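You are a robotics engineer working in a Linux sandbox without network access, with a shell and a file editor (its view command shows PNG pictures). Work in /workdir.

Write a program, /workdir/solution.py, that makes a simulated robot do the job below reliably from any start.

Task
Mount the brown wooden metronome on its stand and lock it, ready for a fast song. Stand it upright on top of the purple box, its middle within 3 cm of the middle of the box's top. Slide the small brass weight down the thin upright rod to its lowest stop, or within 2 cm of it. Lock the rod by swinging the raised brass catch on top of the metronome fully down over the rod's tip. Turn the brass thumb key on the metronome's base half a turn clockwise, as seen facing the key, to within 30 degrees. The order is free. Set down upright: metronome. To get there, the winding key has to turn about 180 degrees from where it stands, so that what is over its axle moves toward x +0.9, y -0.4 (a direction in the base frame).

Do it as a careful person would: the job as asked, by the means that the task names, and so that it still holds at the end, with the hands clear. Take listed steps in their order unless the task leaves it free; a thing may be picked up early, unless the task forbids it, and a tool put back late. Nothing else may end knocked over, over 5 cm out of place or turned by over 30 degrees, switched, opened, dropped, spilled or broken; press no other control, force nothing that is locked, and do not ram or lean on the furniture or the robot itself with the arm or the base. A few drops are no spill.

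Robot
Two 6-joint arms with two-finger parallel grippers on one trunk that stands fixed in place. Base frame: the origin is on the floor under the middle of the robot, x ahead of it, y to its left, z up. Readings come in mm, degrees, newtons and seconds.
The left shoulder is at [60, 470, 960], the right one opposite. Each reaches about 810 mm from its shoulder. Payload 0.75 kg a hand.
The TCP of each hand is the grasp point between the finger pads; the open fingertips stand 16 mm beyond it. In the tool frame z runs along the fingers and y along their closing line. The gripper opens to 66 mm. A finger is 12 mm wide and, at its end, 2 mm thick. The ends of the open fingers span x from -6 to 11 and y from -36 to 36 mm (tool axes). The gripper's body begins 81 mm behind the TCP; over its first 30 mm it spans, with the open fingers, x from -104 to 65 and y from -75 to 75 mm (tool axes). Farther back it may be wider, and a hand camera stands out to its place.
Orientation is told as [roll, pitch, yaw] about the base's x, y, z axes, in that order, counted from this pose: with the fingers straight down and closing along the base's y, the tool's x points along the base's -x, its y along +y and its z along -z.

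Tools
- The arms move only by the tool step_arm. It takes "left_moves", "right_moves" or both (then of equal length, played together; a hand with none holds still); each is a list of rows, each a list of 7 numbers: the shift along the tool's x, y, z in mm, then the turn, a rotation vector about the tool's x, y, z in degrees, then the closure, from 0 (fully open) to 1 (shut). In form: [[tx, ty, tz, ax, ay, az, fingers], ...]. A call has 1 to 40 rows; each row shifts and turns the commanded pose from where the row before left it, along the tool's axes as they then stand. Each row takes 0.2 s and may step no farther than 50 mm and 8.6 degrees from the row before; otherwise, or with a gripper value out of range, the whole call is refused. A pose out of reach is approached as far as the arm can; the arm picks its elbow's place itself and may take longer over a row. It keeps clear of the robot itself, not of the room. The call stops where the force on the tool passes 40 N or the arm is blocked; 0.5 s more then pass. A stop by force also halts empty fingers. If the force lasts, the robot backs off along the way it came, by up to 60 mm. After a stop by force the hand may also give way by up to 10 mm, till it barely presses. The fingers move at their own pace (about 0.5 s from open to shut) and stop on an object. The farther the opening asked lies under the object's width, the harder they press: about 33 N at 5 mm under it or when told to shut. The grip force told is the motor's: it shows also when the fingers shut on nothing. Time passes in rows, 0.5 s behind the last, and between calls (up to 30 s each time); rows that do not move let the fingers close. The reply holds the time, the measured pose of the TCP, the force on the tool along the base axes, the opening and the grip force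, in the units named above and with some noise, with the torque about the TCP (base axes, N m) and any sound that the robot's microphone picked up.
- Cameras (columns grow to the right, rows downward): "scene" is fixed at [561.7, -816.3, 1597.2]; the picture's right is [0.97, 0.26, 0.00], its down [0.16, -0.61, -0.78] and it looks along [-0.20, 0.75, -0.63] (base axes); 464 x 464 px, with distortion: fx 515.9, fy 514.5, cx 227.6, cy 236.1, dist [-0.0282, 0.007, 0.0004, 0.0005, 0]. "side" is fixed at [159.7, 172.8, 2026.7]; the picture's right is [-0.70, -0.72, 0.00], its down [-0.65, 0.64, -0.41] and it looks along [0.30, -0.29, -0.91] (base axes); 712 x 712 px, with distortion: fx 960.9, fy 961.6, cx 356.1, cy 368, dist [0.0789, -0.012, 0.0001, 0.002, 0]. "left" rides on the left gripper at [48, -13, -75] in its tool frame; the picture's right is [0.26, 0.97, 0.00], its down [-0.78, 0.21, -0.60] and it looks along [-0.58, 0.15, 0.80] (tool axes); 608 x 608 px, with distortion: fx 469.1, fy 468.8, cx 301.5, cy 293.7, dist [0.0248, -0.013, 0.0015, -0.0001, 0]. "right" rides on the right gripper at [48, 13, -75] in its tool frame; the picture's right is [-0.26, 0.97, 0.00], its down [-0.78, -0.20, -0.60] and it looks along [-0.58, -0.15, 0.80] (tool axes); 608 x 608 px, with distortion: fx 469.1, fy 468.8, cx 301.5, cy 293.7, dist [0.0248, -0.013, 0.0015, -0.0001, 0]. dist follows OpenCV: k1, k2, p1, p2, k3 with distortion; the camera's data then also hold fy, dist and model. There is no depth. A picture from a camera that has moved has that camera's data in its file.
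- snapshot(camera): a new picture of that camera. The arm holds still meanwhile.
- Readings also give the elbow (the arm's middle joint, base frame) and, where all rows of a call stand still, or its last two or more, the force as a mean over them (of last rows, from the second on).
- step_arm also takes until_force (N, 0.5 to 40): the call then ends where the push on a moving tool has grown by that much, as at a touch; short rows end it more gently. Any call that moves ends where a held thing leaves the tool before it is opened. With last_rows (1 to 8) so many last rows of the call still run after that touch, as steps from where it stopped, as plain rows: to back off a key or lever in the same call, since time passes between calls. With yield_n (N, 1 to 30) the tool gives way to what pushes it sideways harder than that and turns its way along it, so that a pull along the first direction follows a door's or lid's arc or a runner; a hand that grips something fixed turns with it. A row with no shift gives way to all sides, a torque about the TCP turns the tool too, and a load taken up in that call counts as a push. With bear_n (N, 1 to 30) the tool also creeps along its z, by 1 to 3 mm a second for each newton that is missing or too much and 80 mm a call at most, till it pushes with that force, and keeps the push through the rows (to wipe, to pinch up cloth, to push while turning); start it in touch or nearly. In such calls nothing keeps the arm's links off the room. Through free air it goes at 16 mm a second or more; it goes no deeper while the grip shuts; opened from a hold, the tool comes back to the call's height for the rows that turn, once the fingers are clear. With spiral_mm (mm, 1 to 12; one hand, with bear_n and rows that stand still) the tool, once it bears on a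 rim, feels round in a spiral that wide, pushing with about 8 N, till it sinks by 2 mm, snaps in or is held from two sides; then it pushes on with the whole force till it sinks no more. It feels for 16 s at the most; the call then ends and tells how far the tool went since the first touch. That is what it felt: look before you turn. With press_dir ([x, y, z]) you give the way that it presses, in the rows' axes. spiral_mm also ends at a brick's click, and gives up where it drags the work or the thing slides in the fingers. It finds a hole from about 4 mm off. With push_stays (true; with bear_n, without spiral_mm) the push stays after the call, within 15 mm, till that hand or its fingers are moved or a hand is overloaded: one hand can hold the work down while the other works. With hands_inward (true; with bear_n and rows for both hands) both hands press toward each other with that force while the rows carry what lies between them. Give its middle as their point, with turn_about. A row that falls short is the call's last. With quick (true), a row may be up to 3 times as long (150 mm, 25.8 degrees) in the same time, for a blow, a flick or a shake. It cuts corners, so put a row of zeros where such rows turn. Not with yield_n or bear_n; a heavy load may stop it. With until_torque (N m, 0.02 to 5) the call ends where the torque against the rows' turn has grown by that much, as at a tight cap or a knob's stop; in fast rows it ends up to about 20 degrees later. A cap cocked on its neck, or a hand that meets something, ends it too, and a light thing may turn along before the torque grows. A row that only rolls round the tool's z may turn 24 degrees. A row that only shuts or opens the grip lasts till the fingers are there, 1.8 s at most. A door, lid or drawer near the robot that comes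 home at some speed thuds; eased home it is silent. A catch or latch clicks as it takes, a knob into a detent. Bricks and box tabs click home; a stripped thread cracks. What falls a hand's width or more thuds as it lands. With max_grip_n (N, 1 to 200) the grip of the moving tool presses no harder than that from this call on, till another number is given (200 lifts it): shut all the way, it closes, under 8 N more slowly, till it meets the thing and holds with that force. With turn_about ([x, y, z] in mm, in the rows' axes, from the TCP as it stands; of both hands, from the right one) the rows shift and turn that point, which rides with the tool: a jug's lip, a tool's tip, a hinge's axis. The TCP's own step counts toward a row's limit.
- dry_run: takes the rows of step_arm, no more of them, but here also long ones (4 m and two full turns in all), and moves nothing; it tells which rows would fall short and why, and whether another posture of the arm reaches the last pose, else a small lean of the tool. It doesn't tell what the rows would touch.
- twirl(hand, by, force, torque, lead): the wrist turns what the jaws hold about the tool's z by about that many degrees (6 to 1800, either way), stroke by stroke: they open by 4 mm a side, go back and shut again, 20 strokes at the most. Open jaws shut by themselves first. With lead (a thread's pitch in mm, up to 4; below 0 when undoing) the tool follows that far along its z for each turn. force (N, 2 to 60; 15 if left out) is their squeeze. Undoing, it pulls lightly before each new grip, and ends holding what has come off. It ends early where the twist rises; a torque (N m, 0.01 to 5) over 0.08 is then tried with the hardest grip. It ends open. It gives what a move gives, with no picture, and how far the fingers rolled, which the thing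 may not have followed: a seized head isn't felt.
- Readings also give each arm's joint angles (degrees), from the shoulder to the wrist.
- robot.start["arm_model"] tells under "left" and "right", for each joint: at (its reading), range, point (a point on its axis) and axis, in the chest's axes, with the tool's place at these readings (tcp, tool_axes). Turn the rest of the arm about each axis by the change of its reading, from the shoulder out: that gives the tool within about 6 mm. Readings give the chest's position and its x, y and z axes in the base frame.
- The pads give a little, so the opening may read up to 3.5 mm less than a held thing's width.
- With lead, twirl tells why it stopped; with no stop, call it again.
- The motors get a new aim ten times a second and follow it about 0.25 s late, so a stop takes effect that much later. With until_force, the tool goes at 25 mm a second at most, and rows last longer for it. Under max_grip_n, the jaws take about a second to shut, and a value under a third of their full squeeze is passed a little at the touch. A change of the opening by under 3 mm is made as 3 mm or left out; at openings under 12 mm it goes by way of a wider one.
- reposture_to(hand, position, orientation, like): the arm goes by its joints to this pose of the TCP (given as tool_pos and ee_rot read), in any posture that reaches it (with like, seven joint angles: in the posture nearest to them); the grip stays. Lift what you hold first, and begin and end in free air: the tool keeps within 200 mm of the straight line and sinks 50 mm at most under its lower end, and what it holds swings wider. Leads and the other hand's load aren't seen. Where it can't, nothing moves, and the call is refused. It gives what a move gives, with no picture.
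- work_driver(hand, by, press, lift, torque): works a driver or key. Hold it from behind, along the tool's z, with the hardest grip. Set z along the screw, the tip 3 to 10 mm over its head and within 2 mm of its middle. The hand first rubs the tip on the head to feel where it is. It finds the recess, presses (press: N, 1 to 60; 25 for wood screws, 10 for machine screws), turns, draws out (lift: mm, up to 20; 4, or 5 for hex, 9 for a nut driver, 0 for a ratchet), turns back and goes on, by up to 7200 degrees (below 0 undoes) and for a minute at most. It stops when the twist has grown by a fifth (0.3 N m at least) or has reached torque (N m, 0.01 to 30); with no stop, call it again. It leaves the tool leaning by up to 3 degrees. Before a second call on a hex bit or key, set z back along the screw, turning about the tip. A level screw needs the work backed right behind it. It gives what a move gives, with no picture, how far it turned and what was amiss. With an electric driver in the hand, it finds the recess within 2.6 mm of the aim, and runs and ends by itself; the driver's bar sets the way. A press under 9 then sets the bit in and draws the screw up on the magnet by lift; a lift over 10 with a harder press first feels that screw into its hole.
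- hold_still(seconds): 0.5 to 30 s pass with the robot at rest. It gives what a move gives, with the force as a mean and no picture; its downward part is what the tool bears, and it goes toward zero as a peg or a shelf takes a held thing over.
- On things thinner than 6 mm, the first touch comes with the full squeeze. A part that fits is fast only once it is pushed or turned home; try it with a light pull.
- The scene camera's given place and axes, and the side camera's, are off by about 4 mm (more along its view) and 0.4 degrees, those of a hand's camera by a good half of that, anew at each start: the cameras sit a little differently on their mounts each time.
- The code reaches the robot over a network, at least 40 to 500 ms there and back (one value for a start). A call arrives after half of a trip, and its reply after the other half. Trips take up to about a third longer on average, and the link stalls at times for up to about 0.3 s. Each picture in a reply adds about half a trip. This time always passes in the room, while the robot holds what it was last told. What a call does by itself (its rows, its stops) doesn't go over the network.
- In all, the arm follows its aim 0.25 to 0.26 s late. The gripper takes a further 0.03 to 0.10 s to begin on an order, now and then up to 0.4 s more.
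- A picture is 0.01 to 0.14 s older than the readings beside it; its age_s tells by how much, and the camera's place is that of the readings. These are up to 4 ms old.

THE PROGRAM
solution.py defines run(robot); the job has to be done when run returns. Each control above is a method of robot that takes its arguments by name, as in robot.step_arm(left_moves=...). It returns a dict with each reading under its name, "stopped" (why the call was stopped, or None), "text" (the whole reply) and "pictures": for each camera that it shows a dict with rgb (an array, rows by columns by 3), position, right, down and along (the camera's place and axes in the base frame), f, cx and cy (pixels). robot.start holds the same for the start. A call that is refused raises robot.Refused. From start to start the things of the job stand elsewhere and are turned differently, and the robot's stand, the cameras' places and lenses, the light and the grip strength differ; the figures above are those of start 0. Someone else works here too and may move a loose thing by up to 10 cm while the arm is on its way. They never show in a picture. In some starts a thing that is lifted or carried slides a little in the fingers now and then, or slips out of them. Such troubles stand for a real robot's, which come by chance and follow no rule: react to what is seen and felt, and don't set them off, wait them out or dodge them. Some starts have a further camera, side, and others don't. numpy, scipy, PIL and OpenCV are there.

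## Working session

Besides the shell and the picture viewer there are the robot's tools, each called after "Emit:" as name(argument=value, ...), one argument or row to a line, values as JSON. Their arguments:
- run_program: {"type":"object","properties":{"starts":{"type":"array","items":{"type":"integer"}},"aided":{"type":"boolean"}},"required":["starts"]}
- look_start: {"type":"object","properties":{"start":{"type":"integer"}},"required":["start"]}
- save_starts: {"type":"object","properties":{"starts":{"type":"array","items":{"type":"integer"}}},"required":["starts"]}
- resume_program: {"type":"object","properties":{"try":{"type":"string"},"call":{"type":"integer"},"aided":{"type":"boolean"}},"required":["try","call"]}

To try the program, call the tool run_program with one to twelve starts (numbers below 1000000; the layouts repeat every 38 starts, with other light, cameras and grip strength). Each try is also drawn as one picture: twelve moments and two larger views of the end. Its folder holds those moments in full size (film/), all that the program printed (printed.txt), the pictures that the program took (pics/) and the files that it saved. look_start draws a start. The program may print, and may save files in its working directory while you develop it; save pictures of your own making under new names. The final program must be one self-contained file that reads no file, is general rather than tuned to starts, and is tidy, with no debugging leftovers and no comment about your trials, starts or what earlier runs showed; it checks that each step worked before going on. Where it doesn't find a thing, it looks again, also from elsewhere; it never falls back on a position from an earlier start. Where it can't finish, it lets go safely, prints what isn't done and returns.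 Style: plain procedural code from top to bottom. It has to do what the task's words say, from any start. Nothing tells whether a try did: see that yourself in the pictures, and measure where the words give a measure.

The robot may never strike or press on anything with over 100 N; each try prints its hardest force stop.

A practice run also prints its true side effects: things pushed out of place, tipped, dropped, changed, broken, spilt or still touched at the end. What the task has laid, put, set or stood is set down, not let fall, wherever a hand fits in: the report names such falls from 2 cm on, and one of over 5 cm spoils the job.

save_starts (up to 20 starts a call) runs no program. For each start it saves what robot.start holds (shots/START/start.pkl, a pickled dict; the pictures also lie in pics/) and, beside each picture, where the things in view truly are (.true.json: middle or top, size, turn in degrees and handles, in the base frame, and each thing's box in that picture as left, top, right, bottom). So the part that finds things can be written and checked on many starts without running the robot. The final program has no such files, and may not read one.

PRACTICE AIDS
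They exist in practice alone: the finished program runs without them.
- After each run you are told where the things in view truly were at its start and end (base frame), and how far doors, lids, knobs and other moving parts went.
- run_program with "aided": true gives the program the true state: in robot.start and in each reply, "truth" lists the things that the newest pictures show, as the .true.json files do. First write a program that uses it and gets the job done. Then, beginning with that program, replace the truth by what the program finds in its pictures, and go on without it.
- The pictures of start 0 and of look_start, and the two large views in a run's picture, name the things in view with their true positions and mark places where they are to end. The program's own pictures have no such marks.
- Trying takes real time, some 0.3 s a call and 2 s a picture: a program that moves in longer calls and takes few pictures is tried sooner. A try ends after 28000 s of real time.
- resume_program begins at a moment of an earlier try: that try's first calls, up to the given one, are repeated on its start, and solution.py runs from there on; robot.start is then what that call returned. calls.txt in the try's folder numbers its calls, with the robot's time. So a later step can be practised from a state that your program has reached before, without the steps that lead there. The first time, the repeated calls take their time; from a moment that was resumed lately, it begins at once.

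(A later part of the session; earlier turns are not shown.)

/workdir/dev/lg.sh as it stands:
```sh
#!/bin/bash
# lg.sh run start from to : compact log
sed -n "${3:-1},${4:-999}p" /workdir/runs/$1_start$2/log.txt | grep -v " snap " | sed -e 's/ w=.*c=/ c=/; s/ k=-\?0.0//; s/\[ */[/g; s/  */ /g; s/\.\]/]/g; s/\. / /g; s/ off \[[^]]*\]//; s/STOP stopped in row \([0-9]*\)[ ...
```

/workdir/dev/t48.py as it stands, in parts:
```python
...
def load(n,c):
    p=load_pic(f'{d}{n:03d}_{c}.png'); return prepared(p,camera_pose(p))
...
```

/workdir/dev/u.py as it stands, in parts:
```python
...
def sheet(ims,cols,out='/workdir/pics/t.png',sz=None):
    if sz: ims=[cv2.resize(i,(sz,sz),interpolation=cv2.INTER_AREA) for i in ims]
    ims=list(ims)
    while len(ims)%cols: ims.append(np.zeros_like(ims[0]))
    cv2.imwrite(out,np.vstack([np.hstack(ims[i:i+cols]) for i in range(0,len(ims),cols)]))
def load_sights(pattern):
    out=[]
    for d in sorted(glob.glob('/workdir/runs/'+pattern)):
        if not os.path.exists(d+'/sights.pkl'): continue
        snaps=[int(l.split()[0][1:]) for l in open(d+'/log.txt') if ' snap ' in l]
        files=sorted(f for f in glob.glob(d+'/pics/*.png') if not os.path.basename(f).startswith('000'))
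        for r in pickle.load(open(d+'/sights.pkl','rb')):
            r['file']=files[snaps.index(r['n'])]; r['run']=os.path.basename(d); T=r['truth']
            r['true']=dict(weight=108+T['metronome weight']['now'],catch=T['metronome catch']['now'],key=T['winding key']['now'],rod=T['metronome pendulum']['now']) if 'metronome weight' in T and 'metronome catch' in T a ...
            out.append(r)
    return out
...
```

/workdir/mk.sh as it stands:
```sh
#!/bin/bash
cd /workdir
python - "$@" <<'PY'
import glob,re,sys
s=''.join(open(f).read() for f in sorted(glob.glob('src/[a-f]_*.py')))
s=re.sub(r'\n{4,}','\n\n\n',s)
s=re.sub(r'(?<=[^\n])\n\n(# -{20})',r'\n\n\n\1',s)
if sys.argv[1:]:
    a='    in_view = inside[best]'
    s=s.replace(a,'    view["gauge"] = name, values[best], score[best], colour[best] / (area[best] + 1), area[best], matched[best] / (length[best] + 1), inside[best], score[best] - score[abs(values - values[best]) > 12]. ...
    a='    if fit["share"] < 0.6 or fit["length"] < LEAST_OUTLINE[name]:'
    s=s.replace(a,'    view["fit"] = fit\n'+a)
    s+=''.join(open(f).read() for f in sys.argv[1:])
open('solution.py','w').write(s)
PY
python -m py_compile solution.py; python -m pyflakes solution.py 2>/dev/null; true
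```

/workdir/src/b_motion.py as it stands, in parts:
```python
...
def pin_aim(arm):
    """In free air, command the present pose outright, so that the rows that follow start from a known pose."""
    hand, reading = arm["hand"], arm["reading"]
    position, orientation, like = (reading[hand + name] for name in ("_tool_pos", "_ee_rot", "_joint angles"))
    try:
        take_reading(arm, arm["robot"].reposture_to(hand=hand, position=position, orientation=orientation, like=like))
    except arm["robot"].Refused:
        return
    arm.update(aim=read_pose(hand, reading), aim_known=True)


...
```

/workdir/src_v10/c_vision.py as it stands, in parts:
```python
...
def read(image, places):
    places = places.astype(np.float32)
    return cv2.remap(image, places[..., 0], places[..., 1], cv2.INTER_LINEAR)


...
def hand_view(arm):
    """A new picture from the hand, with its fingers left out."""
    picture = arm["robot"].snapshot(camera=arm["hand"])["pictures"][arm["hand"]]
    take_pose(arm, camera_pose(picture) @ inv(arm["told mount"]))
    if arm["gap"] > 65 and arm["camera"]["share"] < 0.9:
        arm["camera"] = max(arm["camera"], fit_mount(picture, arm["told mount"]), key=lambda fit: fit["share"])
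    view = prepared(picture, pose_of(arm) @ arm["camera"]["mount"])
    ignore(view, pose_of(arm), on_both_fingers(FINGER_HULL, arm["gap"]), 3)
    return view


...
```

```bash
cd /workdir && ./mk.sh && md5sum solution.py && W=190 dev/lg.sh 061 319 24 140
```

```text
65c03a3132b11eacf4f402a37f358748  solution.py
PLAN carry:r0@0->box[447 121]-48(0.8) weight:r20@0(0.9) key:r0@0(1.0) | M [481 -130 993] y-94 t0 B [447 119] c=-0.0 p=0.0
 #19 r 6r f=[2 3 6] gap=65.8 z=988 q=[80 23 117 -95 86 138] | M [481 -130 993] y-94 t0 B [447 119] c=-0.0 p=0.0 
sight #20 0.86/1310 change [1.8 0.4 0 -0.1 -0 -0.3] at [481 -128 880 -93]
 #21 r 8r f=[-3 -2 -8] gap=65.8 z=1023 q=[68 20 112 -102 76 130] | M [481 -130 993] y-94 t0 B [447 119] c=-0.0 p=0.0 
sight #22 0.84/1719 change [0 -0 2.3 0.2 0.1 -0.1] at [482 -127 880 -93]
compare #24 scB0.88k siB0.91k scM0.81 siM0.89 err [1 4] [1 3] cams [4 -17 -5 4]
 #25 r 7r f=[-2 0 -8] gap=65.8 z=1068 q=[63 17 106 -103 71 123] | M [481 -130 993] y-94 t0 B [447 119] c=-0.0 p=0.0 
 #26 r 2r f=[8 15 -4] gap=65.8 z=1068 q=[63 17 106 -103 71 123] | M [481 -130 993] y-94 t0 B [447 119] c=-0.0 p=0.0 
 #27 r 5r f=[-9 -13 0] gap=65.8 z=1066 q=[59 19 103 -105 67 123] | M [481 -130 993] y-94 t0 B [447 119] c=-0.0 p=0.0 
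 #28 r 2r f=[-9 -12 1] gap=48.5 z=1066 q=[59 19 103 -105 67 123] | M [481 -131 993] y-94 t0 B [447 119] c=-0.0 p=-0.3 
 #29 r 4r f=[0 0 -14] gap=48.5 z=1085 q=[59 17 102 -104 67 120] | M [481 -133 1012] y-94 t0 B [447 119] c=-0.0 p=-0.3 
held True slide 0 mark -112 zerr 1.5 room 107
 #30 r 5r f=[-9 -14 -5] gap=48.5 z=1103 q=[62 18 96 -107 56 117] | M [471 -62 1030] y-81 t0 B [447 119] c=-0.0 p=0.2 
held True slide 0 mark -112 zerr 1.8 room 48
 #31 r 11r f=[-12 -19 -6] gap=45.2 z=1153 q=[63 31 65 -104 23 104] | M [449 116 1074] y-49 t2 B [447 119] c=-0.0 p=0.1 
held True slide 7.6 mark -112 zerr 3.1 room -107
compare #33 scB0.89k siB0.30k! scM0.48! siM0.60 err [1 4] [-1 3] cams [3 -17 -5 4]
 #34 r 7r f=[5 10 7] gap=45.2 z=1138 q=[62 31 68 -114 24 114] | M [449 116 1059] y-49 t2 B [447 119] c=-0.0 p=0.1 
 #35 r 5r f=[4 7 9] gap=45.2 z=1137 q=[63 31 69 -118 25 118] | M [449 115 1058] y-49 t1 B [447 119] c=-0.0 p=0.1 
 #36 r 2r f=[4 5 6] gap=45.2 z=1137 q=[63 31 69 -119 25 119] | M [449 115 1058] y-49 t1 B [447 119] c=-0.0 p=0.1 
set_down True dz 1.4
 #37 r 2r f=[-1 -2 0] gap=66.0 z=1138 q=[63 31 70 -119 25 119] | M [447 114 1057] y-49 t0 B [447 119] c=-0.0 p=0.1 
 #38 r 19r f=[7 16 -3] gap=66.0 z=1055 q=[71 15 112 -136 46 145] | M [447 114 1057] y-49 t0 B [447 119] c=-0.0 p=0.1 
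 #39 r 2r f=[6 14 -3] gap=66.0 z=1055 q=[71 15 112 -136 46 145] | M [447 114 1057] y-49 t0 B [447 119] c=-0.0 p=0.1 
sight #40 0.82/1332 change [1 -10.1 2.7 0.3 -0.2 -0.3] at [446 116 945 -49]
compare #42 scB0.89k siB0.68k scM0.85 siM0.82 err [1 3] [-0 2] cams [3 -16 -5 4]
PLAN weight:r20@0(0.9) key:r0@0(1.0) | M [447 114 1057] y-49 t0 B [447 119] c=-0.0 p=0.1
 #43 r 6r f=[-2 1 -8] gap=66.0 z=1096 q=[70 7 99 -78 29 87] | M [447 114 1057] y-49 t0 B [447 119] c=-0.0 p=0.1 
sight #44 0.88/1631 change [-0.9 -0.7 -0 -0 0.1 0.4] at [447 116 945 -49]
gauge weight 150.0 true 152.9 [150 0.53 0.67 1788 0.67 1 0.63]
 #45 r 7r f=[-7 -16 -4] gap=66.0 z=1111 q=[66 18 81 -62 27 67] | M [447 114 1057] y-49 t0 B [447 119] c=-0.0 p=0.1 
sight #46 0.83/1824 change [0.2 0.2 1.7 0.2 0 0.3] at [447 116 945 -48]
gauge catch -4.0 true 0.0 [-4 0.48 0.65 3339 0.69 1 0.27]
 #47 r 2r f=[-6 -11 -2] gap=12.2 z=1111 q=[65 18 81 -62 27 66] | M [447 114 1057] y-49 t0 B [447 119] c=-0.0 p=0.1 
 #48 r 4r f=[-9 -18 -6] gap=12.2 z=1128 q=[64 23 69 -50 29 53] | M [447 114 1057] y-49 t0 B [447 119] c=-0.0 p=0.1 
 #49 r 4r f=[-9 -20 -7] gap=12.2 z=1127 q=[63 26 65 -47 29 49] | M [447 114 1057] y-49 t0 B [447 119] c=-0.0 p=0.1 
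 #50 r 12r f=[3 6 8] gap=12.2 z=1072 q=[63 27 74 -68 23 72] | M [447 114 1057] y-49 t0 B [447 119] c=-0.0 p=0.1 
 #51 r 16r f=[8 16 0] gap=12.2 z=1092 q=[70 7 100 -79 27 87] | M [447 114 1057] y-49 t0 B [447 119] c=-0.0 p=-0.1 
 #52 r 2r f=[-1 -2 -2] gap=66.0 z=1091 q=[70 7 100 -78 27 86] | M [447 114 1057] y-49 t0 B [447 119] c=-0.0 p=-0.1 
sight #53 0.83/1599 change [-0.2 0.3 -0.4 -0 -0 -0 ] at [447 117 945 -48]
gauge weight 108.0 true 108.0 [108 0.8 0.72 2093 0.79 1 0.94]
gauge catch 0.0 true 0.0 [0 0.47 0.61 1567 0.73 1 0.31]
PLAN key:r0@0(1.0) | M [447 114 1057] y-49 t0 B [447 119] c=-0.0 p=-0.1
 #54 r 26r f=[2 4 6] gap=66.0 z=975 q=[69 20 125 34 -59 -110] | M [447 114 1057] y-49 t0 B [447 119] c=-0.0 p=-0.1 
sight #55 0.85/1740 change [-0.3 -1.3 0.8 0.3 -0.1 -0.9] at [447 116 945 -49]
 #56 r 6r f=[-8 -12 4] gap=66.0 z=969 q=[67 26 115 33 -55 -112] | M [447 114 1057] y-49 t0 B [447 119] c=-0.0 p=-0.1 
sight #57 0.81/1622 change [-0.3 -1 0.4 0.3 -0.1 -0.2] at [446 116 945 -49]
gauge key 0.0 true 0.0 [0 0.38 0.59 2229 0.55 1 0.23]
 #58 r 2r f=[-3 -13 5] gap=22.2 z=968 q=[67 26 115 34 -55 -112] | M [447 114 1057] y-49 t0 B [447 119] c=-0.0 p=-0.1 
 #59 r 5r f=[-8 -12 4] gap=22.2 z=970 q=[65 30 106 33 -51 -114] | M [447 114 1057] y-49 t0 B [447 119] c=-0.0 p=-0.1 
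 #60 r 2r f=[-1 0 -8] gap=22.2 z=971 q=[65 30 106 32 -50 -114] | M [447 114 1057] y-49 t0 B [447 119] c=-0.0 p=-0.1 
 #61 r 6r f=[-8 -14 5] gap=22.2 z=973 q=[63 34 99 32 -47 -114] | M [447 114 1057] y-49 t0 B [447 119] c=-0.0 p=-0.1 
 #62 r 2r f=[-7 -12 5] gap=5.0 z=972 q=[63 34 99 32 -47 -114] | M [447 114 1058] y-49 t0 B [447 119] c=-0.0 k=-0.1 p=-0.1 
 #63 r 29r f=[-2 -6 5] gap=5.0 z=972 q=[63 34 98 31 -47 66] | M [448 116 1058] y-49 t0 B [447 119] c=-0.0 k=179.9 p=0.4 
 #64 r 2r f=[0 -2 -1] gap=22.0 z=972 q=[63 34 98 32 -47 66] | M [448 116 1057] y-49 t0 B [447 119] c=-0.0 k=180.0 p=0.4 
 #65 r 11r f=[6 14 -8] gap=22.0 z=973 q=[69 23 120 34 -58 69] | M [448 116 1057] y-49 t0 B [447 119] c=-0.0 k=180.0 p=0.4 
 #66 r 2r f=[0 -1 2] gap=66.0 z=972 q=[69 23 120 34 -58 69] | M [448 116 1057] y-49 t0 B [447 119] c=-0.0 k=180.0 p=0.4 
sight #67 0.85/644 change [1.3 2.2 -0.6 -0 0.1 0 ] at [448 116 945 -49]
gauge key 0.0 true 180.0 [0 0.36 0.49 1636 0.67 1 0.19]
PLAN weight:r20@0(0.9) | M [448 116 1057] y-49 t0 B [447 119] c=-0.0 k=180.0 p=0.4
 #68 r 19r f=[1 -1 -6] gap=66.0 z=1094 q=[70 8 99 -79 29 87] | M [448 116 1057] y-49 t0 B [447 119] c=-0.0 k=180.0 p=0.4 
sight #69 0.81/1503 change [-2.3 0.3 -0.7 -0.1 0.2 1 ] at [447 117 945 -49]
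gauge weight 108.0 true 108.0 [108 0.7 0.72 2161 0.7 1 0.79]
 #70 r 7r f=[-7 -17 -4] gap=66.0 z=1113 q=[66 18 82 -62 26 68] | M [448 116 1057] y-49 t0 B [447 119] c=-0.0 k=180.0 p=0.4 
sight #71 0.78/1792 change [-0.9 0.6 -0.4 -0 0 0.7] at [447 118 945 -48]
gauge catch 0.0 true 0.0 [0 0.48 0.62 3464 0.68 1 0.27]
 #72 r 6r f=[8 16 0] gap=66.0 z=1093 q=[69 8 100 -79 26 87] | M [448 116 1057] y-49 t0 B [447 119] c=-0.0 k=180.0 p=0.4 
 #73 r 30r f=[6 2 8] gap=66.0 z=1103 q=[0 -50 120 1 105 -2] | M [448 116 1057] y-49 t0 B [447 119] c=-0.0 k=180.0 p=0.4 
END | M [448 116 1057] y-49 t0 B [447 119] c=-0.0 k=180.0 p=0.4
```

```bash
cd /workdir/dev && cat > v319.py <<'E'
exec(open('u.py').read())
d='/workdir/runs/060_start319'
snaps=[int(l.split()[0]) for l in open(d+'/calls.txt') if 'snapshot' in l]
files=sorted(f for f in glob.glob(d+'/pics/*.png') if not os.path.basename(f).startswith('000'))
print(len(snaps),len(files))
ims=[]
for n in (74,76):
    f=files[snaps.index(n)]; j=json.load(open(f[:-4]+'.json')); print(n,f,j['position'])
    im=cv2.imread(f); im=(255*(im/255.)**.55).astype(np.uint8); cv2.putText(im,'call %d'%n,(5,25),0,.8,(0,255,255),2); ims.append(im)
sheet(ims,2)
E
python3 v319.py
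```

```text
60 60
74 /workdir/runs/060_start319/pics/089_right.png [477.3, -230.4, 1032.8]
76 /workdir/runs/060_start319/pics/091_right.png [475.6, -231.0, 1058.4]
```

View /workdir/pics/t.png

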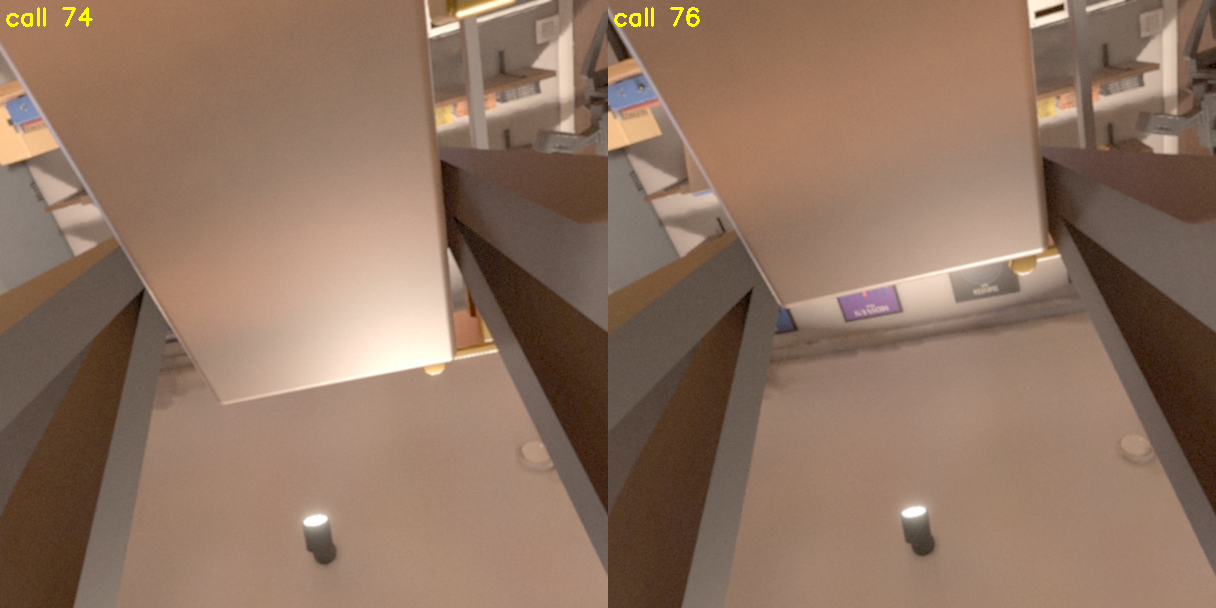

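```bash
cd /workdir && md5sum solution.py runs/058_start307/solution.py runs/060_start329/solution.py && python3 -m py_compile solution.py && grep -nE "open\(|truth|pickle|imwrite|imread|\.save|debug|TODO" solution.py; grep -n "^import\|^from" solution.py; cat runs/058_*/printed.txt runs/060_*/printed.txt | sed 's/Done\./Done.\n/g' | sort | uniq -c
```

```text
65c03a3132b11eacf4f402a37f358748  solution.py
65c03a3132b11eacf4f402a37f358748  runs/058_start307/solution.py
65c03a3132b11eacf4f402a37f358748  runs/060_start329/solution.py
6:import heapq
7:import itertools
8:import math
10:import cv2
11:import numpy as np
12:from numpy.linalg import inv, norm
13:from scipy.spatial.transform import Rotation
     24 
     24 Done.
      7 The carry step did not work; looking again.
      1 The metronome has fallen over.
      1 The metronome slipped from the hand.
```

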